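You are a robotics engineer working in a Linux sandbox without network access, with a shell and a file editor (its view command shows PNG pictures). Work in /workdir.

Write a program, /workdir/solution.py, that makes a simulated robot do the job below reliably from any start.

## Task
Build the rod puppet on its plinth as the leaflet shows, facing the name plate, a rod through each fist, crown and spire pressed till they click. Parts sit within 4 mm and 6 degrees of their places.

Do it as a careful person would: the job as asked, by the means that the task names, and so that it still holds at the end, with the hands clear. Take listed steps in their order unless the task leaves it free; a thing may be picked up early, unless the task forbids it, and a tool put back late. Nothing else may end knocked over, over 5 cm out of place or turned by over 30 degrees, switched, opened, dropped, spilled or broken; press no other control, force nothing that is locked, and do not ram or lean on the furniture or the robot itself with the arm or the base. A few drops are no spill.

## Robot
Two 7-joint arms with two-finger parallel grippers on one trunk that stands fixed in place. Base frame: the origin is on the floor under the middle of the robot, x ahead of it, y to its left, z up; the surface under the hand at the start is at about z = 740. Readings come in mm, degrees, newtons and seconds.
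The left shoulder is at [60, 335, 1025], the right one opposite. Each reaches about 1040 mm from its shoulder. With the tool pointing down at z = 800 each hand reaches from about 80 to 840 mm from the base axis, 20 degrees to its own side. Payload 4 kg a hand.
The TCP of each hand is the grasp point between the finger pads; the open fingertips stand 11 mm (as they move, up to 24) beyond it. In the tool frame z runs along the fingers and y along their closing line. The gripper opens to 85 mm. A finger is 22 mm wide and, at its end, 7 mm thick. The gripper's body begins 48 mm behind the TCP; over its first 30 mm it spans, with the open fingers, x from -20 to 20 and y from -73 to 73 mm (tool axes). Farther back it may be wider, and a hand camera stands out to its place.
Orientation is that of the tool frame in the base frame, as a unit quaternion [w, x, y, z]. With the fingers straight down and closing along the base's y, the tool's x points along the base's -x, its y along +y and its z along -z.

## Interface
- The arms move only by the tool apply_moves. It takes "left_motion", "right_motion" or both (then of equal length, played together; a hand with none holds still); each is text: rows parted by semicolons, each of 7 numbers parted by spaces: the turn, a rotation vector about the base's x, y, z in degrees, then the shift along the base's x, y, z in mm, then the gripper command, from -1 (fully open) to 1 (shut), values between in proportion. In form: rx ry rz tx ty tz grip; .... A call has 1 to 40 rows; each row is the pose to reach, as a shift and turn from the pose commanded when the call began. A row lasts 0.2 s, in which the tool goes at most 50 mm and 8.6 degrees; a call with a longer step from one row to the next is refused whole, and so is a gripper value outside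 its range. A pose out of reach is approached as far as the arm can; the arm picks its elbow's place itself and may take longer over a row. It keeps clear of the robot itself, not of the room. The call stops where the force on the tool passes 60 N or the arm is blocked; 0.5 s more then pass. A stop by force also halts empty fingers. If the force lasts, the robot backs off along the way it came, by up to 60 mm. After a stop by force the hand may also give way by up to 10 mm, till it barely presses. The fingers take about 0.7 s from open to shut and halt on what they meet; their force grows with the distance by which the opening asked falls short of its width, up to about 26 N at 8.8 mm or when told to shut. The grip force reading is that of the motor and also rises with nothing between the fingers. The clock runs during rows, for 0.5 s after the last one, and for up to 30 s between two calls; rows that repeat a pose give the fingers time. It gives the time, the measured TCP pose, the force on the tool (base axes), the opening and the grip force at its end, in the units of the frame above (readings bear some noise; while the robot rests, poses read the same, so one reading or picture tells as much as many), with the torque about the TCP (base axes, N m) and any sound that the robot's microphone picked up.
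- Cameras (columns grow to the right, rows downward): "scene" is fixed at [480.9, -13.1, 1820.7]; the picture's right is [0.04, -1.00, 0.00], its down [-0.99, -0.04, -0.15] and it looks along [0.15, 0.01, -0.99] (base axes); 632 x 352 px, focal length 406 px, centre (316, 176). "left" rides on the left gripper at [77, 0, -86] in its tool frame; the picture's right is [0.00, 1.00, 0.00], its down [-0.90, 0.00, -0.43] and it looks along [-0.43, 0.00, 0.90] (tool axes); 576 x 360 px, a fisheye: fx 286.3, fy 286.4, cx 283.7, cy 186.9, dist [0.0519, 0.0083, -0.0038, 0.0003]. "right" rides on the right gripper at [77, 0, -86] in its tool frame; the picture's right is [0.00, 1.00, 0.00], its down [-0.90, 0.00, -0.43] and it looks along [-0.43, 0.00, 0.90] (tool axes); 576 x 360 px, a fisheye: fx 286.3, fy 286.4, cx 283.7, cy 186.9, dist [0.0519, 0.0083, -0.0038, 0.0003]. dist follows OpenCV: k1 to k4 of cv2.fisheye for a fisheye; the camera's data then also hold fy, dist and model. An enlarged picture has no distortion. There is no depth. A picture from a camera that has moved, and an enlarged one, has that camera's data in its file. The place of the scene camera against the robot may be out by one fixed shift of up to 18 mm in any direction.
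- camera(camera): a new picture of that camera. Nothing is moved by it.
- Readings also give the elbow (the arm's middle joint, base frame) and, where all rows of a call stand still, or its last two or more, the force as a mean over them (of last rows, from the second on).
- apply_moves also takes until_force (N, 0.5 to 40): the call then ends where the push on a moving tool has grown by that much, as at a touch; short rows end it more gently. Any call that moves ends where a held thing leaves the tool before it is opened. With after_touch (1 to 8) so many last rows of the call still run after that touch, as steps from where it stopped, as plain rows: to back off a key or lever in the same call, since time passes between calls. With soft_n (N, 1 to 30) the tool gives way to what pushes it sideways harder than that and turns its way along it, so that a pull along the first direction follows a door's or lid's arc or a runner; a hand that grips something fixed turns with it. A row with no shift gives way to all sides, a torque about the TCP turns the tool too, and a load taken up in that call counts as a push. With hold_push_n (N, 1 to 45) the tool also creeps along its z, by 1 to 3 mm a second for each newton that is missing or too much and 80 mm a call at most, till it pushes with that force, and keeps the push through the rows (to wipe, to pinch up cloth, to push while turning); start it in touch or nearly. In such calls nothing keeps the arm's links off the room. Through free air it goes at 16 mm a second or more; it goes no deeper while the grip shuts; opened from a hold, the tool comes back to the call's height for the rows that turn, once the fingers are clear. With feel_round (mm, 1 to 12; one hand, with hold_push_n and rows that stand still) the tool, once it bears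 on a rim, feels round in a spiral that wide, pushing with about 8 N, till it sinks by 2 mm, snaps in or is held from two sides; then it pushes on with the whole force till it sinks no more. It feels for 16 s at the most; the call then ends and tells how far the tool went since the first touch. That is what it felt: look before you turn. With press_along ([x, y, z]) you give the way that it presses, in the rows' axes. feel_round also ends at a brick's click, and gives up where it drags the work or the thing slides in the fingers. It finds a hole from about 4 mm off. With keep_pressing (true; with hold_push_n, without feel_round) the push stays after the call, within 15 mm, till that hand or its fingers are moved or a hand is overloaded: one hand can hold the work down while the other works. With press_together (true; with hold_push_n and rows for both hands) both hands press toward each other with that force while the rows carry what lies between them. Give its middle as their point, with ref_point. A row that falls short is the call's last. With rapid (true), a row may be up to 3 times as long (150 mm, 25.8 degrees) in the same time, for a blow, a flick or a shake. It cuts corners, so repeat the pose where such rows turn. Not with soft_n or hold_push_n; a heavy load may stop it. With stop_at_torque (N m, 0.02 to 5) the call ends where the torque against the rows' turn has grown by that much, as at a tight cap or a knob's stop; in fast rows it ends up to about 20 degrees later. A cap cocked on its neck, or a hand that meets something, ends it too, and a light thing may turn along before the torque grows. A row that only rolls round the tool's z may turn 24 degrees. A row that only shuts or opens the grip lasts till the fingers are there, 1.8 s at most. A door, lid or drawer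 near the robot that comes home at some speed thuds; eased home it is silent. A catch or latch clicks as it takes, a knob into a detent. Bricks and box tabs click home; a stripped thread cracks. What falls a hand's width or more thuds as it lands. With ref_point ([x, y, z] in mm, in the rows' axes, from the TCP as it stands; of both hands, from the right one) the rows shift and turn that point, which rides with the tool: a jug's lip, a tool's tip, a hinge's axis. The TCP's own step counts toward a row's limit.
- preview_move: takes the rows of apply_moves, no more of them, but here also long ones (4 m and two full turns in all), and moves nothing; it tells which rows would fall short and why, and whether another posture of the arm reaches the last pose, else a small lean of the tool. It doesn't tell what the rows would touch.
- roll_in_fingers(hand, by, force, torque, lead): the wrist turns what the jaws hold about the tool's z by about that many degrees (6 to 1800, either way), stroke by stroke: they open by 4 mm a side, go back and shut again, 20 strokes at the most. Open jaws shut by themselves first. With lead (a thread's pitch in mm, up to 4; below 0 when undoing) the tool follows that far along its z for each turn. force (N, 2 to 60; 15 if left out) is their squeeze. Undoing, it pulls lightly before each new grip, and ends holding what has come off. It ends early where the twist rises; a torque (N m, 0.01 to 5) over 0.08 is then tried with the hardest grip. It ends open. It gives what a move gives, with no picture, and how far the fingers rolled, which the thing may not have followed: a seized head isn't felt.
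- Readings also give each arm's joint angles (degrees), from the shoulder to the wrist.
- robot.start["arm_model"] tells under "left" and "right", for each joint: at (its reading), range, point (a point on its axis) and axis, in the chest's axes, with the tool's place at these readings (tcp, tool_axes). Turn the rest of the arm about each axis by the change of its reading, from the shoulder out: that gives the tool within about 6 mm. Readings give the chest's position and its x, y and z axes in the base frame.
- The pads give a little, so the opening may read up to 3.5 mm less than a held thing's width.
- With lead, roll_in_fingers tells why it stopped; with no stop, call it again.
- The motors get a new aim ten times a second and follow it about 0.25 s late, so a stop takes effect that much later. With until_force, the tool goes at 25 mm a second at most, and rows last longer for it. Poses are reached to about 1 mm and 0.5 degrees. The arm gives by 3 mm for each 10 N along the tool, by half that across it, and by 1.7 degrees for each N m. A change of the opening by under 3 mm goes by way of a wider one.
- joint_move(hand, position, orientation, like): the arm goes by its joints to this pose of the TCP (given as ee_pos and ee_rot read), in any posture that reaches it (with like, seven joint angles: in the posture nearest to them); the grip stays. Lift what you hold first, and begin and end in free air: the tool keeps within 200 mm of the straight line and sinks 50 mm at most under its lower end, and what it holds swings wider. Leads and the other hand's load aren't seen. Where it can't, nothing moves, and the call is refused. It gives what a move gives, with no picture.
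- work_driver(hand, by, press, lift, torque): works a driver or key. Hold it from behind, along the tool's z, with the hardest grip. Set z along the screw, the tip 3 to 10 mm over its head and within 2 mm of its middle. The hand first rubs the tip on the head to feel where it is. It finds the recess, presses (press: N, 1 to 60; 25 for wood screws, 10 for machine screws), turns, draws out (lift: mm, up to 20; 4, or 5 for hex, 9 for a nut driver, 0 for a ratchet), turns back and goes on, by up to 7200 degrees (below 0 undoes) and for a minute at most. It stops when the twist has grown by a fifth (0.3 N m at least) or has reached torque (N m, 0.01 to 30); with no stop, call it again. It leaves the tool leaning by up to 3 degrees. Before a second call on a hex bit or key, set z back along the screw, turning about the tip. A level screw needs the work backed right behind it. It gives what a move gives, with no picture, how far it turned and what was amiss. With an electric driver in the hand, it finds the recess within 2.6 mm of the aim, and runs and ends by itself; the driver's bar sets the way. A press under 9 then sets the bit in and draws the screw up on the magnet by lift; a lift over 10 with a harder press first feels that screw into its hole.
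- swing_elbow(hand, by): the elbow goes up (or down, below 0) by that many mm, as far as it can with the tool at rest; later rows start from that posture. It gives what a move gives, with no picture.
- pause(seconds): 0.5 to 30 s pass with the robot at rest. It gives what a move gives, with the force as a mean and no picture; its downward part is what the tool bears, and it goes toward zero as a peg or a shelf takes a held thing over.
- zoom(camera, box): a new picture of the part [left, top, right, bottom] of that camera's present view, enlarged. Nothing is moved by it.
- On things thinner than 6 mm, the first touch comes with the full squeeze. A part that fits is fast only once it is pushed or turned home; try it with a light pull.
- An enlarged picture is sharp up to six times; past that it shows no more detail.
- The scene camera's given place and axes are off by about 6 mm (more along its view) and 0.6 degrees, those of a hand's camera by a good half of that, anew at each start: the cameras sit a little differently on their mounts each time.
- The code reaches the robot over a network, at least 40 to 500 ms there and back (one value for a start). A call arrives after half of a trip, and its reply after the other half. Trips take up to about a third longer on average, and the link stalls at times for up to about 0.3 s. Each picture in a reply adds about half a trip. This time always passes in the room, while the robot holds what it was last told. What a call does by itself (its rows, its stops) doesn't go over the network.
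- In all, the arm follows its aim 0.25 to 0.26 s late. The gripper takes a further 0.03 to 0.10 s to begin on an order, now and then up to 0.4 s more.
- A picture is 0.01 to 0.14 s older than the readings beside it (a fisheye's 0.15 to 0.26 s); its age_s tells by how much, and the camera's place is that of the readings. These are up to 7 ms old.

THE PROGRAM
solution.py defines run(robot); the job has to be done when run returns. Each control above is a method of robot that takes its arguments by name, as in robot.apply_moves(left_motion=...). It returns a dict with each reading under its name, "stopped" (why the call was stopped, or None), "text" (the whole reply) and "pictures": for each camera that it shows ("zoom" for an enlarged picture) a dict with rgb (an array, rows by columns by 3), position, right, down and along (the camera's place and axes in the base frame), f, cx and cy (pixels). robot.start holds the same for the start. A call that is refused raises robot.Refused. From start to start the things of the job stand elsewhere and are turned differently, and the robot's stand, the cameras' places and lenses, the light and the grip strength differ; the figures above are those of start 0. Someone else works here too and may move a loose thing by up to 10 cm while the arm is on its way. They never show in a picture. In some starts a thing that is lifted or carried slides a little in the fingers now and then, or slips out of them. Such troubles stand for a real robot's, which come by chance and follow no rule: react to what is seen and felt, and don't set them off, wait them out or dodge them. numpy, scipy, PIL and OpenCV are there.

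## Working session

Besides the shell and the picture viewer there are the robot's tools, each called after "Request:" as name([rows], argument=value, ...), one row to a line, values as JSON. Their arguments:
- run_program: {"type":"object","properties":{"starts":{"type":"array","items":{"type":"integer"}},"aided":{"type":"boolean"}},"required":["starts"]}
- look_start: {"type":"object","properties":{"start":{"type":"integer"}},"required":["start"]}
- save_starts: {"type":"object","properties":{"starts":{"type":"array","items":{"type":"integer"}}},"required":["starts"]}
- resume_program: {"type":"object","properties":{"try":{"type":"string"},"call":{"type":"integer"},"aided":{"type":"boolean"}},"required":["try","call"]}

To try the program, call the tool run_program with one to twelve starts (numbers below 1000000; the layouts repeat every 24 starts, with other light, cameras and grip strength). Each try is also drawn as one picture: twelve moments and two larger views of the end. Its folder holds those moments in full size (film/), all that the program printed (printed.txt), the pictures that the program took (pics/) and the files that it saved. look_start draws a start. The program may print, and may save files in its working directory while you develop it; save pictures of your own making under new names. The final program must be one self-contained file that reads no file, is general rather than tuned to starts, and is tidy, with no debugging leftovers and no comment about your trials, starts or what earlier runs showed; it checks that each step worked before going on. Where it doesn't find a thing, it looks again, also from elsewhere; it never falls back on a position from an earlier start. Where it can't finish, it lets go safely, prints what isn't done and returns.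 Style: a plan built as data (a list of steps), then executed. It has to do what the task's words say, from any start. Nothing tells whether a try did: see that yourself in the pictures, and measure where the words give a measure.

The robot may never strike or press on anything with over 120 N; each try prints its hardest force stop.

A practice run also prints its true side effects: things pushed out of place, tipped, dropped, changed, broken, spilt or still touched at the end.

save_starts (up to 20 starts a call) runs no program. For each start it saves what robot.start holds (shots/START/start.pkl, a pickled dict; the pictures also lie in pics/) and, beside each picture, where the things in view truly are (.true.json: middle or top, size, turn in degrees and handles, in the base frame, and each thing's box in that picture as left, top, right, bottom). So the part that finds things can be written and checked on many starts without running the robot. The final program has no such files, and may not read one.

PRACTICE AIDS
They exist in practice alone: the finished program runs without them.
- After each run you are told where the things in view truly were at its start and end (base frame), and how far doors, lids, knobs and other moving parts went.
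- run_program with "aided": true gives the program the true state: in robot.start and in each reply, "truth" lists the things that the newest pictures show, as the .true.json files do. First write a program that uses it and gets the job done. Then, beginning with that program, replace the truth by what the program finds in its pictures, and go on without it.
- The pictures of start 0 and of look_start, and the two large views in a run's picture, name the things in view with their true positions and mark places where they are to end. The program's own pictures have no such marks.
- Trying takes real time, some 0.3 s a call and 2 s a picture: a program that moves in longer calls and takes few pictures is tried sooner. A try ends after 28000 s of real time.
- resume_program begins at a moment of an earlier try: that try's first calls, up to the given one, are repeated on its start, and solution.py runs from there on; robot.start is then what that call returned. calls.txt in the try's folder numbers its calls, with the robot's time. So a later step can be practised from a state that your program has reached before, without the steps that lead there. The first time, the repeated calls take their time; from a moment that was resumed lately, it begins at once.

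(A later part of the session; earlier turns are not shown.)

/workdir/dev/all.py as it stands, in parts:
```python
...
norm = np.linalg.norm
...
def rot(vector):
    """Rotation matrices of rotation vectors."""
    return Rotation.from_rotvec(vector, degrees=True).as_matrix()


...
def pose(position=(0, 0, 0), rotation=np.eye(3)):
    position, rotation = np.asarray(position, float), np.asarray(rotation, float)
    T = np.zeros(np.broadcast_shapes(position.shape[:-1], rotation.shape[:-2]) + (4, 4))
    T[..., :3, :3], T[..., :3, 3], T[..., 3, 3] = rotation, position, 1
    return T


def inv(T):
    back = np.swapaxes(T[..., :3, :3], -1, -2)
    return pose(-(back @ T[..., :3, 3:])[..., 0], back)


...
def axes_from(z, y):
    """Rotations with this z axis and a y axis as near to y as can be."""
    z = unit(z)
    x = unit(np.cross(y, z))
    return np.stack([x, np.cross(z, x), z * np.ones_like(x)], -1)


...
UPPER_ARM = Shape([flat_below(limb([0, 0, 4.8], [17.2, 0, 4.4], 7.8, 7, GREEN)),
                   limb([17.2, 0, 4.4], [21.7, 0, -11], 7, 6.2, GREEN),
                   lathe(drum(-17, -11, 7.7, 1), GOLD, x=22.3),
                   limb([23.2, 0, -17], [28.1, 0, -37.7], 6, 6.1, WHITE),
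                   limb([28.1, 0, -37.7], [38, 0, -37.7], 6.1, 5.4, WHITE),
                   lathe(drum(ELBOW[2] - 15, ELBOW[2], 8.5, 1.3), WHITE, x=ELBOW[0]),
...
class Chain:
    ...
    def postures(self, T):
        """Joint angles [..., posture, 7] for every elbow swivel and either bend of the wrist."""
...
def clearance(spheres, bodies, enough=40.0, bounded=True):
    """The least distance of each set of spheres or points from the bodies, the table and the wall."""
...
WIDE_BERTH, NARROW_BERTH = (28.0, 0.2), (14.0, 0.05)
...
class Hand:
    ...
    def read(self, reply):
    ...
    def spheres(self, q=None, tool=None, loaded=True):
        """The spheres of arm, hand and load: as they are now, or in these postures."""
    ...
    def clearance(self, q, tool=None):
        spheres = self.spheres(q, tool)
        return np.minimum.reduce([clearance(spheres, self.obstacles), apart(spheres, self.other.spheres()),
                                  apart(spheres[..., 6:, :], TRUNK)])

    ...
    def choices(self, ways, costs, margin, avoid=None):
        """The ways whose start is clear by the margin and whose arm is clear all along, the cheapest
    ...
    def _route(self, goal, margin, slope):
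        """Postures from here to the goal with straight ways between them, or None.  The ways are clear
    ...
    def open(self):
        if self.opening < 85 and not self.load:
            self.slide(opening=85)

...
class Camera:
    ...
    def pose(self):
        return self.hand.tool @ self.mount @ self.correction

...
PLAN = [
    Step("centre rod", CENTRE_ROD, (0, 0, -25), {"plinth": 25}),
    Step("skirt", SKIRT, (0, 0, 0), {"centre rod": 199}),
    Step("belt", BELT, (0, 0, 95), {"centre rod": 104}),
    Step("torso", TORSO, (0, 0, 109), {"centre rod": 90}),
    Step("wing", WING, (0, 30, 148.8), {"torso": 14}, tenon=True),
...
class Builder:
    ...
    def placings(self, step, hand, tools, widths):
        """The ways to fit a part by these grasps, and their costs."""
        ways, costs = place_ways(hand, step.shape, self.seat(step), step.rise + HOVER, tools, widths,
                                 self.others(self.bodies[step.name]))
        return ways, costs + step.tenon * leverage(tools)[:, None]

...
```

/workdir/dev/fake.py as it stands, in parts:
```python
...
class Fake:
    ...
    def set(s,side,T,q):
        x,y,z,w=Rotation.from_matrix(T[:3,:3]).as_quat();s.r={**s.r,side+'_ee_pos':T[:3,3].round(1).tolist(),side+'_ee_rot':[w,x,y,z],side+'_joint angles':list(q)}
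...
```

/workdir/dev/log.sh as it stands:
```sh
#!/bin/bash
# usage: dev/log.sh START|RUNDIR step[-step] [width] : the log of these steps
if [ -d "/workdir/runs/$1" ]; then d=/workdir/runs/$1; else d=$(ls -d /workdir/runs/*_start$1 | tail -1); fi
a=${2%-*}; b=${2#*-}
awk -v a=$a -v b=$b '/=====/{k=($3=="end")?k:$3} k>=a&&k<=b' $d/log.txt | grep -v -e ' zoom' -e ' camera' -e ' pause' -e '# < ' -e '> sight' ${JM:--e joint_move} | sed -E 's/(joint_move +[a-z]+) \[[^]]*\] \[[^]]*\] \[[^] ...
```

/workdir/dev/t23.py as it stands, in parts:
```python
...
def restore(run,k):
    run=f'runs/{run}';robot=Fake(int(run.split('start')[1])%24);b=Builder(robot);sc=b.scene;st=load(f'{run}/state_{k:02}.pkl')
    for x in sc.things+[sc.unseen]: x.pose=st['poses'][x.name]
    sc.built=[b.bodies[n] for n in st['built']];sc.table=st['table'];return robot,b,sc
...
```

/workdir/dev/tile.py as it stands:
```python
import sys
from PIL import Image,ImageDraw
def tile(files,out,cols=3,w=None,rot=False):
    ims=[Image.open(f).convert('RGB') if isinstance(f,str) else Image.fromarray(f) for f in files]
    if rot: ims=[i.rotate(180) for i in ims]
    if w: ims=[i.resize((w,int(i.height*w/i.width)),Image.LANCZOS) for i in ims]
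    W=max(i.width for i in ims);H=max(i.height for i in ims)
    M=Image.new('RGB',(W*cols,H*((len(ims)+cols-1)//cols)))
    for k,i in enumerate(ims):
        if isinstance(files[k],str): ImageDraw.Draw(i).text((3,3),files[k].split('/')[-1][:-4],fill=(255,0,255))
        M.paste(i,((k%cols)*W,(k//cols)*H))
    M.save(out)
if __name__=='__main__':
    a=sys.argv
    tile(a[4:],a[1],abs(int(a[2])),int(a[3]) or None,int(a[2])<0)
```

```bash
cd /workdir; dev/log.sh 89 5-8 150 | grep -v -e 'mv . .*-> .*\] [0-9.]* $' -e '^doubt' -e 'plinth m' | cut -c1-135 | awk '!(/^look/ && /m=0\.[89]/)' | head -90
```

```text
===== 5 collar call 466 sim 1072 real 1057 cpu 259 mem 432
> pickings collar
> watch right
look 30: collar m=0.76 L=344 d=[1 0.5 0.7] r=[-0.3 0.3 0.2] E=[0.5 -0.6 1.1] tilt 0/0
grasp at [-0 0 28] z=[0 0 -1] y=[-0.83 0.55 -0 ] w=33.6; world z=[-0 -0.01 -1 ]
> grip left collar
> hand_over left
SLID [0.4 -1.4 -0.1] 1 deg
look 31: collar m=0.71 L=219 d=[-0.2 -0.2 -0 ] r=[-0.1 0.4 0.5] E=[0.2 0.2 1.1] tilt 26/25
grasp at [-14 14 12] z=[0.68 -0.68 -0.26] y=[-0.71 -0.71 0 ] w=33.6; world z=[-0.24 0.74 -0.63]
> grip right collar
> hand_over right
look 32: collar m=0.64 L=374 d=[-1.1 -0.4 1.8] r=[1.8 -0.3 -0.4] E=[-0.7 -0.3 1.5] tilt 114/114
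grasp at [0 0 -4] z=[-0 -0 1] y=[-0.71 0.71 0 ] w=33.6; world z=[0.87 -0.29 -0.4 ]
> grip left collar
> hand_over left
look 33: collar m=0.72 L=311 d=[0.3 -1.1 -0.9] r=[-0.2 0.8 -1.6] E=[-0.5 -1 0.8] tilt 105/105
grasp at [0 -0 22] z=[-0 0 -1] y=[-0.71 -0.71 0 ] w=33.6; world z=[0.12 0.96 0.26]
> grip right collar
> fit_part collar right
> watch left
!! fit_part NoWay the right hand finds no clear way
> fit_part collar right
> watch left
!! fit_part NoWay the right hand finds no clear way
> fit_part collar right
> watch left
!! fit_part NoWay the right hand finds no clear way
> fit_part collar right
> watch left
> enter collar right centre rod
SLID [0 1.3 0.8] 1 deg
look 34: collar m=0.72 L=475 d=[-0.3 -0.1 -0.5] r=[-0.5 -0.5 0.3] E=[0.6 -0.2 0.6] tilt 1/0
look 35: collar m=0.73 L=394 d=[0 0 0.2] r=[0.2 0.1 0.1] E=[0.3 0.4 0.7] tilt 0/1
> watch left
look 36: collar m=0.73 L=776 d=[0.2 -0 -0.3] r=[0.3 -0.6 0.5] E=[0.5 0.4 0.3] tilt 1/1
> settle collar right
571 1361s mv R 17r 0.1 0 0 -0.3 0.6 -11.1 1 4 -> [653.3,-53,962.2] [0.7,-0.6,1.4] 34.1 TOUCH 15
> check collar
look 37: collar m=0.72 L=196 d=[0.9 0 -0.7] r=[-1.3 -0.7 -0.1] E=[1.1 -0.3 0.1] tilt 2/1
===== 6 left upper arm call 579 sim 1368 real 1368 cpu 347 mem 515
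> pickings left upper arm
> watch left
look 38: left upper arm m=0.79 L=588 d=[-1 -0.1 -0.4] r=[0.2 -2 -0.1] E=[-0.7 -0.2 1.9] yaw0 tilt 87/90
grasp at [9 19 3] z=[0.18 -0.92 -0.36] y=[0.62 -0.18 0.76] w=33.2; world z=[0.48 0.07 -0.87]
> grip right left upper arm
> hand_over right
!! hand_over NoWay the left hand finds no clear way
> hand_over right
!! hand_over NoWay the left hand finds no clear way
> hand_over right
!! hand_over NoWay the left hand finds no clear way
> hand_over right
!! hand_over NoWay the left hand finds no clear way
> set_down right
602 1472s mv R 21r 0 0 0 0 0 -20 1 4 -> [593.1,108.3,767.8] [0.7,0.4,0.4] 33.5 TOUCH 17
surveyed; missing: []
> pickings left upper arm
> watch right
grasp at [51 20 -38] z=[-0.16 -0.99 0 ] y=[0 0 -1] w=15.0; world z=[-0.09 -0.08 -0.99]
> grip left left upper arm
> fit_part left upper arm left
> watch right
> enter left upper arm left torso
look 40: left upper arm m=0.72 L=714 d=[0 0.1 -0.3] r=[0.6 0.1 -1.5] E=[-1.5 0.7 -0.4] yaw0 tilt 1/1
look 41: left upper arm m=0.79 L=715 d=[-0.1 -0.6 1 ] r=[-0.2 -0.1 0.3] E=[-1 0 0.9] yaw+1 tilt 1/2
> settle left upper arm left
694 1672s mv L 19r -0.1 -0.4 0 -0.1 0.2 -12.3 1 2.5 -> [668.5,28.1,894] [0.9,0.4,0.3] 14.8 TOUCH 17
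> check left upper arm
===== 7 right upper arm call 702 sim 1679 real 1738 cpu 472 mem 515
> pickings right upper arm
> watch left
grasp at [5 21 1] z=[-0.3 -0.95 -0.09] y=[0.14 0.05 -0.99] w=26.6; world z=[0.2 -0.21 -0.96]
> grip right right upper arm
!! grip Lost the fingers didn't close on the right upper arm
surveyed; missing: []
> pickings right upper arm
> watch left
grasp at [1 19 -1] z=[-0.26 -0.97 0 ] y=[-0 -0 -1] w=26.6; world z=[0.19 -0.15 -0.97]
> grip right right upper arm
> hand_over right
SLID [-1.6 -0.3 -0.9] 2 deg
look 45: right upper arm m=0.50 L=416 d=[1 1 -0] r=[-1 -0.9 -0.7] E=[-1.1 -0.1 -0 ] yaw-1 tilt 90/89
!! hand_over Trouble the right upper arm can't be made out in the fingers
> hand_over right
SLID [-0.1 -1.6 0.7] 2 deg
look 46: right upper arm m=0.71 L=417 d=[-0 0.7 -0.1] r=[0.5 -0.1 -0.6] E=[-1.3 -0.8 1.2] yaw+0 tilt 117/118
grasp at [45 -19 -38] z=[0.26 0.97 0 ] y=[0 0 1] w=15.0; world z=[0.06 -0.96 0.26]
> grip left right upper arm
> fit_part right upper arm left
```

```bash
cd /workdir; dev/log.sh 89 8 150 | grep -v -e '^doubt' -e 'plinth m' | cut -c1-135 | head -48; grep -h -B3 -A2 "didn't close" runs/025*/log.txt | grep apply_moves | cut -c1-140; dev/log.sh 94 0 | sed -n 3,16p | cut -c1-150
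```

```text
===== 8 left forearm call 855 sim 2053 real 2173 cpu 571 mem 515
856 2059s mv L 2r 0 0 0 0 0 0 -1 -> [557.1,-68.2,893.1] [0.5,-0.1,-0.1] 85.2 
> pickings left forearm
> watch left
look 51: left forearm m=0.92 L=433 d=[-0.1 -0.6 -0.5] r=[-0.3 -2.1 0.3] E=[0.6 0.3 1.4] yaw+0 tilt 3/3
grasp at [-8 -30 20] z=[0.48 0.26 -0.84] y=[-0.87 -0 -0.5 ] w=12.4; world z=[0.31 -0.49 -0.82]
> grip right left forearm
865 2084s mv R 6r -0.3 -2.1 0.3 4.8 -12.4 -21.9 0.5 -> [643.1,-282.8,831.3] [-0.6,0.2,-1.1] 22.7 
866 2086s mv R 8r 0 0 0 10 -15.6 -26.1 0.5 5 -> [652.2,-299.8,804.3] [-0.7,0.2,0.2] 22.7 
867 2088s mv R 5r 0 0 0 3.9 -2.9 -6.3 0.5 5 -> [657.5,-302.7,799] [0.7,0.2,-0.4] 22.7 
868 2090s mv R 2r 0 0 0 0 0 0 1 -> [657.4,-302.2,799.2] [-0.8,0.4,-0.1] 14.4 
869 2093s mv R 12r 0 0 0 0 0 65 1 -> [657.4,-302.6,862.7] [-0.3,0.5,-4.3] 14.4 
> fit_part left forearm right
> watch left
> enter left forearm right left upper arm
look 52: left forearm m=0.51 L=594 d=[0.5 0.2 -1.6] r=[-1.1 0.7 2.2] E=[-2.5 -4.9 1 ] yaw+1 tilt 1/28
look 52: left upper arm m=0.93 L=765 d=[-0.3 0.4 0.1] r=[0.1 0.1 1 ] E=[-1.3 -0.1 0.7] yaw0 tilt 2/3
!! sight Trouble the left forearm can't be made out
883 2127s mv R 2r 0 0 0 0 0 0 1 10 -> [706.1,-8.5,976.3] [0.4,-0.2,0.4] 11.2 
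> set_down right
887 2145s mv R 10r 0 0 0 0 0 -33 1 4 -> [513.3,-465.2,781.5] [-0.9,-0.4,0] 11.2 
888 2148s mv R 21r 0 0 0 0 0 -20 1 4 -> [513.5,-466.1,776.7] [-0.5,0.3,0.8] 11.2 TOUCH 9
889 2150s mv R 3r 0 0 0 0 0 0 0.5 -> [513.5,-466.1,776.7] [0.1,0.3,-0.5] 20.8 
890 2152s mv R 7r 0 0 0 10.5 0.7 22.7 0.5 8 -> [524.2,-465.5,799.2] [-0.4,-0.2,1] 20.8 
891 2154s mv R 4r 0 0 0 16.8 1.1 36.3 0.5 -> [541.2,-464.7,834] [-0.2,-0.2,0.4] 20.8 
892 2156s mv R 2r 0 0 0 0 0 0 -1 -> [541.4,-463.9,833.5] [-0.1,-0.1,-0.5] 85.4 
surveyed; missing: ['right forearm']
> pickings left forearm
> watch left
look 53: left forearm m=0.58 L=467 d=[-1.1 0.3 -0.8] r=[0.9 2.9 0.1] E=[0.7 -2.9 3.1] yaw+9 tilt 33/15
grasp at [-8 -30 20] z=[0.48 0.26 -0.84] y=[-0.87 -0 -0.5 ] w=12.4; world z=[-0.49 -0.04 -0.87]
> grip right left forearm
960 2321s mv R 6r 0.9 2.9 0.1 -9.4 -1.8 -24.3 0.5 -> [536.2,-465.1,805.9] [1,-0.3,0.1] 22.8 
961 2324s mv R 9r 0 0 0 -15.6 -1.2 -27.9 0.5 5 -> [520.7,-464.8,775.9] [-0.4,0,0.2] 22.8 
962 2325s mv R 5r 0 0 0 -3.6 -1.1 -5.9 0.5 5 -> [517.6,-466.9,770.7] [0.4,-0.7,-0.9] 22.8 
963 2327s mv R 2r 0 0 0 0 0 0 1 -> [517.8,-466.9,770.8] [-0.7,-1,0.2] 11.2 
964 2330s mv R 12r 0 0 0 0 0 65 1 -> [517.9,-466.7,836.6] [0,0.1,0.2] 10.6 
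> fit_part left forearm right
> watch left
> enter left forearm right left upper arm
look 54: left forearm m=0.49 L=636 d=[0.5 1.4 -0.2] r=[5.9 -1.7 -0.8] E=[-1.2 -1.3 0.9] yaw-1 tilt 6/30
look 54: left upper arm m=0.92 L=933 d=[0.1 0.3 0.2] r=[-0.3 -0.1 0.4] E=[-0.4 0.4 1.5] yaw+0 tilt 3/3
!! sight Trouble the left forearm can't be made out
974 2351s mv R 2r 0 0 0 0 0 0 1 10 -> [707.7,-9.7,976.1] [0.2,-0.2,0.1] 10.6 
> fit_part left forearm right
> watch left
> enter left forearm right left upper arm
look 55: left forearm m=0.53 L=639 d=[0.2 0.1 -0.2] r=[3 -1.3 0 ] E=[-0.4 -1.1 0.8] yaw-1 tilt 3/24
717 1720s apply_moves R 2r 0.0 0.0 0.0 0.0 0.0 0.0 1.0 -> [754.3, -463.6, 794.6] [1.1, 0.7, 4.5] 12.8 
718 1721s apply_moves R 4r 0.0 0.0 0.0 0.0 0.0 0.0 0.1 -> [752.9, -464.1, 790.7] [0.2, 0.2, 0.7] 36.6 
719 1724s apply_moves R 7r 0.0 0.0 0.0 -7.6 9.0 38.5 0.1 -> [745.3, -455.3, 829.9] [-1.2, 0.3, -0.6] 36.6 
720 1725s apply_moves R 2r 0.0 0.0 0.0 0.0 0.0 0.0 -1.0 -> [745.3, -455.3, 829.5] [0.1, -0.1, 0.6] 85.1 
914 1928s apply_moves R 2r 0.0 0.0 0.0 0.0 0.0 0.0 1.0 -> [591.0, -309.1, 800.0] [-1.9, 1.8, 14.5] 0.0 
915 1930s apply_moves R 4r 0.0 0.0 0.0 0.0 0.0 0.0 0.0 -> [591.0, -309.1, 799.7] [-0.2, -0.8, 0.1] 40.6 
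916 1932s apply_moves R 6r 0.0 0.0 0.0 -5.0 6.6 38.6 0.0 -> [583.2, -306.3, 829.2] [-0.1, 0.2, -0.4] 40.6 
917 1934s apply_moves R 2r 0.0 0.0 0.0 0.0 0.0 0.0 -1.0 -> [583.3, -306.1, 829.4] [-0.3, -0.1, -0.2] 85.2 
267 562s apply_moves R 2r 0.0 0.0 0.0 0.0 0.0 0.0 1.0 -> [602.6, 168.8, 769.3] [-0.2, 0.2, 0.6] 0.2 
268 564s apply_moves R 4r 0.0 0.0 0.0 0.0 0.0 0.0 -0.2 -> [602.7, 168.8, 769.3] [0.6, 0.6, 0.5] 53.1 
269 566s apply_moves R 6r 0.0 0.0 0.0 -6.5 -8.3 38.0 -0.2 -> [595.1, 158.9, 807.5] [-0.1, 0.8, -0.8] 53.1 
270 567s apply_moves R 2r 0.0 0.0 0.0 0.0 0.0 0.0 -1.0 -> [595.1, 159.0, 807.4] [-1.1, 0.0, -0.1] 85.1 
> pickings centre rod
> watch right
look 1: centre rod m=1.00 L=620 d=[-0.2 0.8 0.3] r=[-0 0.1 0.1] E=[1.1 1.1 0 ] tilt 0/0
grasp at [1 -2 116] z=[-0.24 0.44 -0.87] y=[-0.88 -0.48 0 ] w=9.8; world z=[0.5 -0.01 -0.87]
> grip left centre rod
94 230s mv L 6r 0 0.1 0.1 12.4 0.5 -21.2 0.5 -> [749.8,50.5,911.8] [-1.1,-0.2,-0.2] 19.5 
95 232s mv L 9r 0 0 0 16 -0.3 -27.7 0.5 5 -> [765.9,49.5,885.3] [-0.7,1.1,1.8] 19.5 
96 234s mv L 6r 0 0 0 3.8 -0.3 -8.9 0.5 5 -> [768.3,48.6,885.5] [0.3,-0.1,1.1] 19.5 TOUCH 4
97 236s mv L 6r 0 0 0 -16 0.3 27.7 0.5 -> [751.7,48.3,912.9] [-0.8,0.6,-0.1] 19.5 
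!! grip Lost the fingers met something on their way to the centre rod
98 238s mv L 2r 0 0 0 0 0 0 -1 -> [751.8,48.3,912.8] [-0.5,0.3,0.3] 85 
surveyed; missing: []
> pickings centre rod
> watch right
```

```bash
cd /workdir; dev/log.sh 91 6 150 | sed -n 5,14p | cut -c1-150;  dev/log.sh 91 6 150 | sed -n 20,30p | cut -c1-150; dev/log.sh 94 2 | grep -e look -e grasp -e 'mv R' | head -12 | cut -c1-130
cat > dev/grips.py <<'EOF'
import re,glob,sys,collections
rows=collections.defaultdict(list)
for f in sorted(sum((glob.glob(f'/workdir/runs/{p}*/log.txt') for p in sys.argv[1:]),[])):
    L=open(f).read().split('\n')
    for i,l in enumerate(L):
        m=re.search(r'grasp at (\[.*?\]) z=(\[.*?\]) y=(\[.*?\]) w=([\d.]+)',l)
        if not m: continue
        name=re.sub('^(left|right) ','',L[i+1].split('grip ')[1].split(' ',1)[1]);w=float(m[4])
        ws=[]
        for k in L[i+2:i+60]:
            if 'apply_moves' in k and re.search(r' 1\.0 (\S+ )?->',k): ws.append(float(re.search(r'\] ([\d.]+) ',k.split('->')[1].split(']',1)[1])[1]))
            if '!!' in k or 'settle' in k or '> grip' in k: break
        if ws: rows[name].append(f"{ws[0]-w:+.1f}"+(f"({ws[-1]-ws[0]:+.1f} {re.sub(' +',' ',m[1])}{re.sub(' +',' ',m[3])})" if abs(ws[-1]-ws[0])>.8 or abs(ws[0]-w)>2.4 else ''))
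for k,v in rows.items(): print(k,*v)
EOF
python3 dev/grips.py 021 025
```

```text
look 49: left upper arm m=0.90 L=433 d=[0.5 0.2 0.3] r=[0.2 -1.2 -0.1] E=[-0.1 0.2 1.7] yaw0 tilt 90/90
grasp at [10 21 3] z=[0.02 -0.98 -0.21] y=[0.95 -0.04 0.3 ] w=31.3; world z=[0.12 -0.17 -0.98]
> grip right left upper arm
911 1922s mv R 6r 0.2 -1.2 -0.1 1.9 -4.4 -24.3 0 -> [584.3,-305.7,828.7] [0.4,0.1,0] 41.1 
912 1925s mv R 9r 0 0 0 4 -5.5 -31.3 0 5 -> [587.9,-311.2,797.8] [-0.9,-0.2,0.6] 41.1 
913 1926s mv R 5r 0 0 0 1 -1.1 -7.3 0 5 -> [588.7,-311.5,791.9] [-0.8,0.4,-0.6] 41.1 
914 1928s mv R 2r 0 0 0 0 0 0 1 -> [591,-309.1,800] [-1.9,1.8,14.5] 0 
915 1930s mv R 4r 0 0 0 0 0 0 0 -> [591,-309.1,799.7] [-0.2,-0.8,0.1] 40.6 
916 1932s mv R 6r 0 0 0 -5 6.6 38.6 0 -> [583.2,-306.3,829.2] [-0.1,0.2,-0.4] 40.6 
!! grip Lost the fingers didn't close on the left upper arm
grasp at [9 20 2] z=[0.04 -0.98 -0.2 ] y=[0.95 -0.02 0.3 ] w=31.2; world z=[0.14 -0.15 -0.98]
> grip right left upper arm
984 2070s mv R 6r 0.2 -0.4 0 3.9 -3.4 -24.6 0 -> [584.2,-308.3,828.9] [0.7,0.5,-0.3] 41.2 
985 2073s mv R 9r 0 0 0 4.6 -4.9 -31.3 0 5 -> [589.8,-313.2,796] [-0.5,-0.8,-0.1] 41.2 
986 2075s mv R 5r 0 0 0 -0.4 -2.4 -7.4 0 5 -> [588.9,-316.6,789] [-0.4,-0.3,-0.5] 41.2 
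987 2076s mv R 2r 0 0 0 0 0 0 1 -> [588.9,-316.6,789.2] [0.4,-0.2,-0.4] 31.3 
988 2080s mv R 12r 0 0 0 0 0 65 1 -> [588.1,-317.8,853.3] [-0.6,1.5,-0.2] 31.3 
> hand_over right
look 51: left upper arm m=0.77 L=517 d=[-0.5 1.1 -0.4] r=[-0.3 0.7 0.3] E=[0.5 1 0.5] yaw0 tilt 74/74
grasp at [40 -19 -38] z=[0.5 0.87 0 ] y=[0 0 1] w=15.0; world z=[-0.23 -0.82 0.52]
> grip left left upper arm
look 12: belt m=0.91 L=599 d=[-0.1 -1.1 -0.6] r=[-0.4 -0.1 -0.1] E=[1.1 0.2 -0.2] tilt 0/0
grasp at [5 -2 29] z=[-0.23 0.11 -0.97] y=[0.42 0.91 0 ] w=42.2; world z=[0.14 0.21 -0.97]
264 557s mv R 6r -0.4 -0.1 -0.1 3.2 4.8 -24.7 -0.2 -> [594.4,159.9,807.3] [0.6,-0.7,0.1] 52.5 
265 559s mv R 8r 0 0 0 4.5 6.8 -31 -0.2 5 -> [599.4,166.5,775.5] [-0.6,-0.1,0] 52.5 
266 561s mv R 5r 0 0 0 1.9 1.6 -7 -0.2 5 -> [603.1,167.9,769.2] [-0.4,-0.4,-0.7] 52.5 
267 562s mv R 2r 0 0 0 0 0 0 1 -> [602.6,168.8,769.3] [-0.2,0.2,0.6] 0.2 
268 564s mv R 4r 0 0 0 0 0 0 -0.2 -> [602.7,168.8,769.3] [0.6,0.6,0.5] 53.1 
269 566s mv R 6r 0 0 0 -6.5 -8.3 38 -0.2 -> [595.1,158.9,807.5] [-0.1,0.8,-0.8] 53.1 
270 567s mv R 2r 0 0 0 0 0 0 -1 -> [595.1,159,807.4] [-1.1,0,-0.1] 85.1 
look 13: belt m=0.87 L=593 d=[-0.7 0.2 -0.6] r=[0.1 -0.2 -0.3] E=[0.4 1 0.2] tilt 0/0
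grasp at [1 -10 27] z=[-0.05 0.5 -0.87] y=[-0.99 -0.11 -0 ] w=42.2; world z=[0 0.5 -0.87]
334 691s mv R 6r 0.1 -0.2 -0.3 -1 12.6 -22.3 -0.2 -> [560.7,228.6,801.6] [-0.1,-0.4,-0.4] 52.6 
centre rod +0.3 +0.2 +0.0 +0.1 -0.3 +0.0 +0.2 -0.2 +0.5 +0.0 -0.5 +0.0
skirt -0.3 +0.0(-2.0 [-0. -1. 56.][ 1. -0. 0.]) +0.3 +0.5 -0.5 +0.0 +4.1(+0.0 [-0. -0. 30.][-1. 0. 0.]) +4.2(+0.0 [-0. -0. 30.][-0.71 0.71 0. ]) -0.6 -0.3 -0.4 -0.5 -0.1 +0.0
belt -0.2 -0.5 -0.3 -0.5 -0.5 -0.2 -1.0 -0.4 -0.5 -0.4 -42.0(+0.0 [ 5. -2. 29.][0.42 0.91 0. ]) -1.1
torso +0.4 -0.1 +0.2 -0.1 +0.2 -0.1 +0.3 +0.2 +0.0 +0.2 +0.1 +0.4 -0.1
body tray -0.5 -0.3 -0.1 -0.1 -0.1 -0.2 -0.3 +0.1 +0.0 -0.3 -0.4 -0.3 -0.7
wing +0.1 +0.1 -0.3 -0.2 +0.0 +0.3 -0.3 -0.2 +0.2 +0.2 -0.4 -0.6 +0.1 -0.5
collar -0.4 -0.1 -0.2 +0.3 +0.2 +0.3 +0.1 -0.2 +0.1 +0.3 +0.5 -0.3 -0.1 +0.1
upper arm +0.2 +0.0 +0.3(-0.8 [ 50. 18. -37.][-0. -0. -1.]) -2.7(+0.0 [31. 0. -8.][ 0. -1. -0.]) -0.2 -0.4 -0.5 -2.6(+0.0 [ 30. 0. -10.][ 0. -1. -0.]) -2.4(+0.0 [ 30. 0. -10.][ 0. -1. -0.]) -0.1 -2.4(+0.0 [ 30. 0. -10.][-0. -1. 0.]) +0.3 -2.1 -0.8 -2.4(+0.0 [31. 0. -8.][-0. 1. -0.]) -0.8 +0.0 +0.3 -0.2 -13.8(+0.0 [ 5. 21. 1.][ 0.14 0.05 -0.99]) -0.1 -0.3 -31.3(+0.0 [10. 21. 3.][ 0.95 -0.04 0.3 ]) +0.1 +0.0 +0.1 +0.2 -2.7(+0.0 [31. 0. -8.][ 0. -1. -0.]) -0.3(-1.0 [ 41. 17. -30.][ 0.92 -0.29 0.25])
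forearm +2.3(-14.5 [ -8. -30. 20.][-0.87 -0. -0.5 ]) -0.9(-0.8 [ 0. -30. 22.][1. 0. 0.]) -1.6 -0.8 -0.9 -1.0 -1.9 -1.4 +2.7(-4.3 [ 8. -30. 20.][-0.87 -0. 0.5 ]) -1.6 -1.0 +0.1 -1.0 +2.0 -1.2 -0.4 -1.7 +2.5(+0.0 [ -8. -30. 20.][-0.87 0. -0.5 ]) -1.7 -1.8
hand rod -0.5 -0.2 -0.2 -0.1 -0.3 -0.3 -0.2 -0.4 -0.2 -0.4 +0.0 -0.1 -0.1 -0.2
head -0.7 -0.4 -0.3 -1.0 -0.4 -0.5 -0.4
crown -0.2 -0.3 -0.4 -0.6 -0.9 -0.5 -0.8 -0.7 +1.0 -0.3 +0.0 -0.4 -1.0 -0.8 -0.8 +0.0 -1.7 -0.6 -0.9 -0.9 -1.1 -1.2 -0.7 -0.2 -0.3 -0.8 +0.5
spire +0.3 +0.1 +0.0
limb tray -0.1
```

```bash
cd /workdir; cat > dev/scatter.py <<'EOF'
import re,glob,sys,numpy as np
np.set_printoptions(precision=2,suppress=True,linewidth=200)
for f in sorted(glob.glob('/workdir/runs/025*/log.txt')):
    last={};rows=[];prev={}
    for l in open(f):
        m=re.match(r'(\d+) (\d+)s (apply_moves ([LR]) (\d+)r (.*?)|joint_move +(\w+) (.*?)) -> \[(.*?)\] (.*)',l)
        if not m: continue
        s=m[4] or m[7][0].upper();p=np.array(m[9].split(','),float)
        if m[4] and s in last and '{' not in m[10]:
            d=np.array(m[6].split()[3:6],float);e=p-last[s]-d
            rows.append((np.linalg.norm(d),*e,*prev.get(s,[np.nan]*3),int(m[5])));prev[s]=e if np.linalg.norm(d)>0 else prev.get(s,[np.nan]*3)
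        else: prev.pop(s,None)
        last[s]=p
        if '{' in m[10]: last.pop(s)
    R=np.array(rows);print(f[-19:-8])
    for lo,hi in((-1,0.01),(0.01,2),(2,5),(5,9),(9,30),(30,300)):
        r=R[(R[:,0]>lo)&(R[:,0]<=hi)]
        if len(r):
            ok=~np.isnan(r[:,4]);print('  ',lo,hi,len(r),'rms',np.sqrt((r[:,1:4]**2).mean(0)),'corr with prev',round(np.corrcoef(r[ok,1:4].ravel(),r[ok,4:7].ravel())[0,1],2) if ok.sum()>2 else '')
EOF
python3 dev/scatter.py
```

```text
025_start72
   -1 0.01 31 rms [0.24 0.3  0.39] corr with prev -0.29
   0.01 2 3 rms [0.62 0.66 0.54] corr with prev -0.36
   2 5 19 rms [0.79 0.59 0.52] corr with prev -0.52
   5 9 45 rms [0.66 0.75 0.61] corr with prev -0.29
   9 30 45 rms [0.7  0.71 0.93] corr with prev -0.3
   30 300 52 rms [0.96 0.96 0.89] corr with prev -0.63
025_start78
   -1 0.01 34 rms [0.14 0.29 0.63] corr with prev -0.39
   0.01 2 2 rms [1.07 0.21 0.57] corr with prev 
   2 5 24 rms [0.62 0.57 0.7 ] corr with prev -0.46
   5 9 56 rms [0.75 0.6  0.74] corr with prev -0.57
   9 30 55 rms [0.83 0.81 0.87] corr with prev -0.2
   30 300 53 rms [0.91 0.83 0.76] corr with prev -0.37
025_start81
   -1 0.01 39 rms [0.24 0.24 0.36] corr with prev -0.14
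   0.01 2 4 rms [0.36 0.47 0.81] corr with prev -0.59
   2 5 19 rms [0.56 0.5  0.71] corr with prev -0.29
   5 9 53 rms [0.56 0.49 0.6 ] corr with prev -0.39
   9 30 51 rms [0.51 0.7  0.57] corr with prev -0.5
   30 300 60 rms [0.8  0.71 0.72] corr with prev -0.53
025_start89
   -1 0.01 48 rms [0.39 0.35 0.9 ] corr with prev -0.08
   2 5 9 rms [0.7  0.75 0.59] corr with prev -0.54
   5 9 38 rms [0.58 0.71 0.71] corr with prev -0.4
   9 30 49 rms [0.78 0.87 0.75] corr with prev 
   30 300 61 rms [0.85 0.9  0.92] corr with prev -0.52
025_start91
   -1 0.01 39 rms [0.43 0.5  1.37] corr with prev 0.05
   2 5 12 rms [0.61 0.93 1.15] corr with prev -0.59
   5 9 37 rms [0.89 0.8  1.25] corr with prev -0.43
   9 30 47 rms [0.67 0.69 0.97] corr with prev 0.11
   30 300 52 rms [0.95 1.15 1.51] corr with prev -0.36
025_start94
   -1 0.01 37 rms [0.21 0.21 0.29] corr with prev -0.23
   0.01 2 3 rms [0.68 0.47 0.44] corr with prev -0.95
   2 5 17 rms [0.47 0.62 0.79] corr with prev -0.35
   5 9 47 rms [0.75 0.8  0.82] corr with prev -0.37
   9 30 55 rms [0.74 0.84 0.73] corr with prev -0.64
   30 300 57 rms [0.91 0.97 0.79] corr with prev -0.43
```

```bash
cd /workdir; sed -e 's/if abs(ws\[-1\]-ws\[0\])>.8 or abs(ws\[0\]-w)>2.4 else/if 1 else/' -e 's/{ws\[0\]-w:+.1f}/{w}{ws[0]-w:+.1f}/' dev/grips.py > /tmp/g2.py; python3 /tmp/g2.py 01 02 | grep -e '^upper' -e '^forearm' -e '^head' | sed 's/) /)\n/g; s/\. / /g; s/\.\]/]/g; s/-0 /0 /g; s/-0\]/0]/g; s/\[ /[/g; s/ \]/]/g' | paste - - - | column -t -s$'\t' | cut -c1-200
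```

```text
bash: column: command not found
```

```bash
cd /workdir; python3 /tmp/g2.py 01 02 | grep -e '^upper' -e '^forearm' | sed 's/\. / /g; s/\.\]/]/g; s/-0 /0 /g; s/-0\]/0]/g; s/\[ /[/g; s/ \]/]/g; s/  */ /g'
```

```text
upper arm 15.4-2.6(+0.0 [31 0 -8][0 -1 0]) 15.4-2.2(+0.0 [26 0 -7][0 -1 0]) 15.0+0.0(+0.0 [58 13 -38][0 0 1]) 17.0+0.0(+0.0 [49 0 -20][0 -1 0]) 15.4-2.3(+0.0 [30 0 -10][0 -1 0]) 15.0+0.2(+0.0 [58 13 -38][0 0 1]) 14.8+0.2(+0.0 [14 0 22][0 1 0]) 15.0+0.0(+0.0 [45 -19 -38][0 0 1]) 15.0+0.3(-0.8 [50 18 -37][0 0 -1]) 15.4-2.7(+0.0 [31 0 -8][0 -1 0]) 15.0-0.2(+0.0 [50 -18 -38][0 0 1]) 26.6-0.4(+0.0 [-4 -18 -1][0 0 -1]) 15.0-0.5(+0.0 [45 19 -38][0 0 1]) 15.4-2.6(+0.0 [30 0 -10][0 -1 0]) 15.4-2.4(+0.0 [30 0 -10][0 -1 0]) 15.0-0.1(+0.0 [58 13 -38][0 0 1]) 15.4-2.4(+0.0 [30 0 -10][0 -1 0]) 15.0+0.3(-0.3 [44 21 -37][0 0 -1]) 15.4-2.1(+0.0 [31 0 -8][0 -1 0]) 31.1-0.8(-0.7 [42 19 -42][0.96 -0.15 0.25]) 15.4-2.4(+0.0 [31 0 -8][0 1 0]) 15.4-0.8(+0.0 [26 0 -1][0 1 0]) 15.0+0.0(-0.3 [58 13 -38][0 0 1]) 33.2+0.3(+0.0 [9 19 3][0.62 -0.18 0.76]) 15.0-0.2(+0.0 [51 20 -38][0 0 -1]) 26.6-13.8(+0.0 [5 21 1][0.14 0.05 -0.99]) 26.6-0.1(+0.0 [1 19 -1][0 0 -1]) 15.0-0.3(+0.0 [45 -19 -38][0 0 1]) 31.3-31.3(+0.0 [10 21 3][0.95 -0.04 0.3]) 31.2+0.1(+0.0 [9 20 2][0.95 -0.02 0.3]) 15.0+0.0(-0.2 [40 -19 -38][0 0 1]) 15.0+0.1(+0.0 [49 20 -37][0 0 1]) 15.0+0.2(+0.0 [44 21 -37][0 0 1]) 15.4-2.7(+0.0 [31 0 -8][0 -1 0]) 30.6-0.3(-1.0 [41 17 -30][0.92 -0.29 0.25])
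forearm 18.0+0.2(+0.0 [0 -53 19][-1 0 0]) 18.0-0.1(+0.0 [0 -53 19][-1 0 0]) 12.4+2.3(-14.5 [-8 -30 20][-0.87 0 -0.5]) 12.4-0.9(-0.8 [0 -30 22][1 0 0]) 12.4-1.6(+0.0 [10 -36 6][0 0 -1]) 18.0-0.8(+0.0 [0 -39 10][1 0 0]) 18.0-0.9(+0.0 [0 -39 10][1 0 0]) 12.4-1.0(-0.7 [0 -30 22][1 0 0]) 12.4-1.9(+0.0 [0 -34 19][1 0 0]) 12.4-1.4(-0.3 [0 -30 22][-1 0 0]) 12.4+2.7(-4.3 [8 -30 20][-0.87 0 0.5]) 12.4-1.6(+0.0 [0 -34 19][-1 0 0]) 12.4-1.0(-0.6 [0 -34 19][-1 0 0]) 18.0+0.1(+0.0 [0 -39 5][1 0 0]) 12.4-1.0(-0.5 [0 -34 19][-1 0 0]) 12.4+2.0(+0.0 [-8 -30 20][-0.87 0 -0.5]) 12.4-1.2(-0.6 [-8 -30 20][-0.87 0 -0.5]) 19.0-0.4(+0.0 [-8 -46 25][-0.93 0 -0.37]) 12.4-1.7(+0.0 [0 -34 19][-1 0 0]) 12.4+2.5(+0.0 [-8 -30 20][-0.87 0 -0.5]) 12.4-1.7(+0.0 [0 -30 22][1 0 0]) 12.4-1.8(+0.0 [0 -30 22][1 0 0])
```

```bash
cd /workdir; cat dev/t23.py | head -30; grep -n "def get_look" -A14 dev/lib.py; grep -n "def scene_cams" -A10 dev/lib.py; JM="-e xxxxx" dev/log.sh 91 7 | sed -n 1,30p | grep -e jm -e '!!' -e REF | cut -c1-150
```

```text
from fake import *
def restore(run,k):
    run=f'runs/{run}';robot=Fake(int(run.split('start')[1])%24);b=Builder(robot);sc=b.scene;st=load(f'{run}/state_{k:02}.pkl')
    for x in sc.things+[sc.unseen]: x.pose=st['poses'][x.name]
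    sc.built=[b.bodies[n] for n in st['built']];sc.table=st['table'];return robot,b,sc
if __name__=='__main__':
  for run,k,side,q,look in (('017_start8',7,0,[-24,54,-12,79,-58,93,66],None),('017_start23',4,1,[-36,29,-55,75,-30,71,80],None)):
    robot,b,sc=restore(run,k);h=sc.hands[side];print(h.chain.limits.tolist())
    d=load(f'runs/{run}/looks/*.pkl');step=PLAN[k];part=b.bodies[step.name]
    import re
    g=[l for l in open(f'runs/{run}/log.txt') if 'grasp at' in l][-1];p,z,y=[np.array(x.split(),float) for x in re.findall(r'\[([^]]*)\]',g)[:3]];w=float(re.search(r'w=([0-9.]+)',g)[1])
    G=pose(p,axes_from(z,y));sc.park(h.other);T=backed(h.chain.forward(np.array(q,float))[0],[-65])[0];Q=h.chain.postures(T);q=Q[norm(Q-q,axis=1).argmin()]
    robot.set(h.side,T,q);robot.r[h.side+'_width']=w;h.load=part;h.hold=inv(G);h.read(robot.r);h.aim=h.tool
    ways,costs=(v[0] for v in b.placings(step,h,G[None],[w]));print(costs,'now',q.round(),h.clearance(h.q,h.tool))
    for i,qq,_ in itertools.islice(h.choices(ways,costs,4,h.other.spheres()),6):
        t=time.time();r=h._route(qq[0],*WIDE_BERTH);r2=h._route(qq[0],*NARROW_BERTH);print(qq[0].round(),h.clearance(qq[0]),r and len(r),r2 and len(r2),round(time.time()-t,1))
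82:def get_look(run,n,cams):
83-    d=pickle.load(open(f'{run}/looks/{n:03}.pkl','rb'))
84-    for v in d['views']: cams[v['camera']].correction=v['correction']
85-    V=[unpack(v,cams) for v in d['views']];B={k:Body(k,SHAPES[k],T) for k,T in d['before'].items()}
86-    return V,B,d
87-def rectify(view,T,u=X,v=Z,o=(0,0,0),box=(-50,50,-16,96),k=7,grid=10,body=None,gam=.8):
88-    """the view on a plane of a frame, with a mm grid"""
89-    a,b=np.meshgrid(np.arange(box[0],box[1],1/k),np.arange(box[3],box[2],-1/k));P=place(T,(np.array(o)+a[...,None]*u+b[...,None]*v).reshape(-1,3))
90-    im=cv2.remap((255*(view.rgb/255.)**gam).astype('u1'),view.project(P).reshape(*a.shape,2).astype('f4'),None,cv2.INTER_CUBIC);g=im.copy()
91-    for x in range(-300,300,grid):
92-        c=int((x-box[0])*k);cv2.line(g,(c,0),(c,9999),(255,255,255),1);cv2.putText(im,str(x),(c+2,12),0,.4,(255,0,255))
93-        c=int((box[3]-x)*k);cv2.line(g,(0,c),(9999,c),(255,255,255),1);cv2.putText(im,str(x),(2,c-2),0,.4,(255,0,255))
94-    im=cv2.addWeighted(im,.75,g,.25,0)
95-    if body is not None:
96-        P=outline(body,view,[body])[0];e=place(inv(T),view.eye)-o;P=place(inv(T),P)-o;n=np.cross(u,v);P=e+(P-e)*((e@n)/((e-P)@n))[:,None]
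77:def scene_cams(run):
78-    """cameras with colour tables from the recorded survey"""
79-    cams={n:Cam0(n) for n in('left','right')};V=[unpack(d,cams) for vs in pickle.load(open(run+'/visits.pkl','rb'))['visits'] for d in vs]
80-    for c in cams.values(): Camera.balance(c,V)
81-    return cams,V
82-def get_look(run,n,cams):
83-    d=pickle.load(open(f'{run}/looks/{n:03}.pkl','rb'))
84-    for v in d['views']: cams[v['camera']].correction=v['correction']
85-    V=[unpack(v,cams) for v in d['views']];B={k:Body(k,SHAPES[k],T) for k,T in d['before'].items()}
86-    return V,B,d
87-def rectify(view,T,u=X,v=Z,o=(0,0,0),box=(-50,50,-16,96),k=7,grid=10,body=None,gam=.8):
1056 2212s jm left -> [360.8,-201.8,1015.2] [0.4,0.2,-0.5] 85.2 2 
1057 2217s jm left -> [476.2,-269.2,899.7] [-0.3,-0.5,-0.4] 85.2 1 
1058 2218s jm left -> [515.6,-292.1,879.5] [-0.3,0.6,-0.1] 85.2 2 
1062 2224s jm right -> [733.8,-371.2,1060] [-0.2,-0.4,0.5] 85 1 
1063 2227s jm right -> [712,-391.6,855.1] [-0.6,0.2,0.3] 85 1 
1072 2244s jm left -> [641.6,-29.2,1093.3] [-0.6,0.6,0.2] 85.2 4 
1073 2262s jm left -> [462.1,166.7,1027.9] [1.1,1.3,-0.1] 85.2 5 
!! fit_part NoWay the right hand finds no clear way
1074 2282s jm left -> [641.8,-29.4,1092.2] [-0.1,0.5,0.2] 85.2 2 
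1075 2299s jm left -> [462.3,166.9,1027.4] [-0.1,0.4,0] 85.2 6 
!! fit_part NoWay the right hand finds no clear way
1076 2318s jm left -> [641.8,-29.8,1092.9] [0.2,0.4,0.4] 85.2 2 
```

```bash
cd /workdir; cat > dev/t31.py <<'EOF'
from t23 import *
import re
def upto(run,k,marker,nth=0):
    """builder with both hands where they were at a marker in the log of step k"""
    robot,b,sc=restore(run,k);L=open(f'runs/{run}/log.txt').read();L=L[:L.index(f'===== {k} ')]+marker.join(L[L.index(f'===== {k} '):].split(marker)[:nth+1]);H={h.side:h for h in sc.hands};state={}
    for l in L.split('\n'):
        if m:=re.match(r'\d+ \d+s joint_move +(\w+) \[(.*?)\] \[(.*?)\] \[(.*?)\] -> \[(.*?)\] \[.*?\] (\S+)',l):
            w,x,y,z=np.array(m[3].split(','),float);state[m[1]]=[pose(np.array(m[5].split(','),float),Rotation.from_quat([x,y,z,w]).as_matrix()),np.array(m[4].split(','),float),float(m[6])]
        elif m:=re.match(r'\d+ \d+s apply_moves (.) \d+r (.*?) -> \[(.*?)\] \[.*?\] (\S+)',l):
            s=state.get({'L':'left','R':'right'}[m[1]])
            if s: s[0]=pose(np.array(m[3].split(','),float),rot(np.array(m[2].split()[:3],float))@s[0][:3,:3]);s[2]=float(m[4])
        elif m:=re.search(r'grasp at \[(.*?)\] z=\[(.*?)\] y=\[(.*?)\]',l): G=pose(np.array(m[1].split(),float),axes_from(*(np.array(m[i].split(),float) for i in(2,3))))
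        elif m:=re.search(r'> grip (\w+) (.*)',l): holder,name=m[1],m[2]
    for side,(T,q,w) in state.items():
        h=H[side];Q=h.chain.postures(T);robot.set(side,T,Q[norm(Q-q,axis=1).argmin()]);robot.r[side+'_width']=w
    h=H[holder];h.load=b.bodies[name];h.hold=inv(G);robot.r[holder+'_shut']=True;h.opening=0
    for x in sc.hands: x.read(robot.r);x.aim=x.tool
    return robot,b,sc,h
if __name__=='__main__':
  for run,k in (('025_start91',7),('025_start89',5)):
    robot,b,sc,h=upto(run,k,'!! fit_part');step=PLAN[k]
    if k==7:
        P=[p for p in sc.parts if p.shape is UPPER_ARM and p is not h.load];print([(p.name,p.centre) for p in P])
    ways,costs=(v[0] for v in b.placings(step,h,inv(h.hold)[None],[h.width]));print(costs,'now',h.q.round(),h.clearance(h.q,h.tool))
    for i,qq,_ in itertools.islice(h.choices(ways,costs,4,h.other.spheres()),6):
        t=time.time();r=h._route(qq[0],*WIDE_BERTH);r2=h._route(qq[0],*NARROW_BERTH);print(qq[0].round(),h.clearance(qq[0]),clearance(h.spheres(qq[0],ways[i,0]),h.obstacles),r and len(r),r2 and len(r2),round(time.time()-t,1))
EOF
python3 dev/t31.py; JM="-e xxxxx" dev/log.sh 91 7 | grep -A8 'fit_part' | tail -12 | cut -c1-150;  grep -E '^11(5|6)[0-9] .*joint_move' runs/025_start91/log.txt | cut -c1-150
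```

```text
[('left upper arm', array([ 705.84, -102.97,  915.94]))]
[5.19] now [ -5.  57.   0.  48.   0.  74. -73.] 17.26088564937808
[ 32.  68. -32.  86. -47. -95. 131.] 11.534348823878954 11.534348823879485 None None 9.1
[ 32.  68. -32.  86. 133.  95. -49.] 11.534348823878958 11.534348823879485 None None 7.8
[ inf  inf  inf  inf  inf  inf  inf  inf  inf 4.81  inf  inf  inf  inf  inf  inf  inf  inf  inf  inf  inf 4.81  inf  inf] now [  -6.   68.  -31.  107. -102.   75.   57.] 16.990788695593984
[ 27.  57.  11.  18.  -9. 105. 131.] 7.058758735656738 7.058758735656738 None 4 4.6
[ 25.  57.   0.  18.   0. 105. 129.] 7.058758735656738 7.058758735656738 None 4 4.5
[ 25.  57.   0.  18.   0. 105. -51.] 7.180002212524414 7.180002212524414 None 4 4.2
[ 24.  57. -11.  18.   9. 105. -53.] 7.180002212524414 7.180002212524414 None 4 4.1
1085 2402s mv R 4r 0 0 0 -1.1 -0.7 40 0.4 -> [512.7,-503.5,836.2] [-0.3,0.3,0.5] 25.3 
1086 2404s mv R 2r 0 0 0 0 0 0 -1 -> [512.7,-503.3,835.9] [-0.2,0.2,0.4] 85.5 
--
> fit_part right upper arm right
> watch left
1161 2564s jm left -> [644.7,31.8,1082.7] [0.3,0.1,0.4] 85.2 1 
1162 2569s jm right -> [536.3,-450.7,856] [-0.5,0.1,-0.4] 15.2 0 
1163 2573s jm right -> [585.2,15.1,945.7] [0.3,0.1,-0.8] 15.2 1 
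1164 2575s jm right -> [705.3,19.2,946.1] [0.4,0.7,-0.4] 15.2 0 
> enter right upper arm right torso
look 58: right upper arm m=0.84 L=630 d=[0.4 0.7 0.6] r=[-0.3 -0.6 0.4] E=[-0.8 1.8 0.4] yaw+0 tilt 1/1
look 58: torso m=0.84 L=633 d=[-0.2 -0.5 0.1] r=[-0.3 -0.6 0.5] E=[-0.6 0.9 0.3] yaw0 tilt 1/0
1150 2538s joint_move  left [505.0, -278.0, 859.0] [0.55, 0.8, 0.2, -0.13] [23.0, 63.0, -22.0, 85.0, -100.0, 38.0, 33.0] -> [504.2, -278.1, 858.4] [-0
1151 2542s joint_move  right [611.0, -319.0, 1227.0] [0.42, -0.61, 0.65, -0.19] [-90.0, 9.0, -88.0, 96.0, -20.0, 34.0, -76.0] -> [610.5, -318.6, 1226.
1152 2546s joint_move  right [523.0, -487.0, 835.0] [-0.09, -0.5, 0.86, -0.06] [-21.0, 40.0, -15.0, 93.0, 26.0, 55.0, -128.0] -> [522.2, -486.4, 835.5
1161 2564s joint_move  left [645.0, 32.0, 1082.0] [0.11, -0.66, 0.7, -0.25] [50.0, 29.0, 36.0, 74.0, -22.0, 50.0, 80.0] -> [644.7, 31.8, 1082.7] [0.3,
1162 2569s joint_move  right [536.0, -451.0, 856.0] [0.39, 0.84, -0.33, 0.19] [7.0, 47.0, -11.0, 101.0, 65.0, 70.0, -105.0] -> [536.3, -450.7, 856.0] 
1163 2573s joint_move  right [586.0, 15.0, 946.0] [0.49, 0.49, 0.51, 0.51] [49.0, 58.0, -12.0, 115.0, 128.0, 93.0, -78.0] -> [585.2, 15.1, 945.7] [0.3
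1164 2575s joint_move  right [706.0, 19.0, 946.0] [0.49, 0.49, 0.51, 0.51] [38.0, 60.0, -11.0, 99.0, 139.0, 81.0, -69.0] -> [705.3, 19.2, 946.1] [0.4,
```

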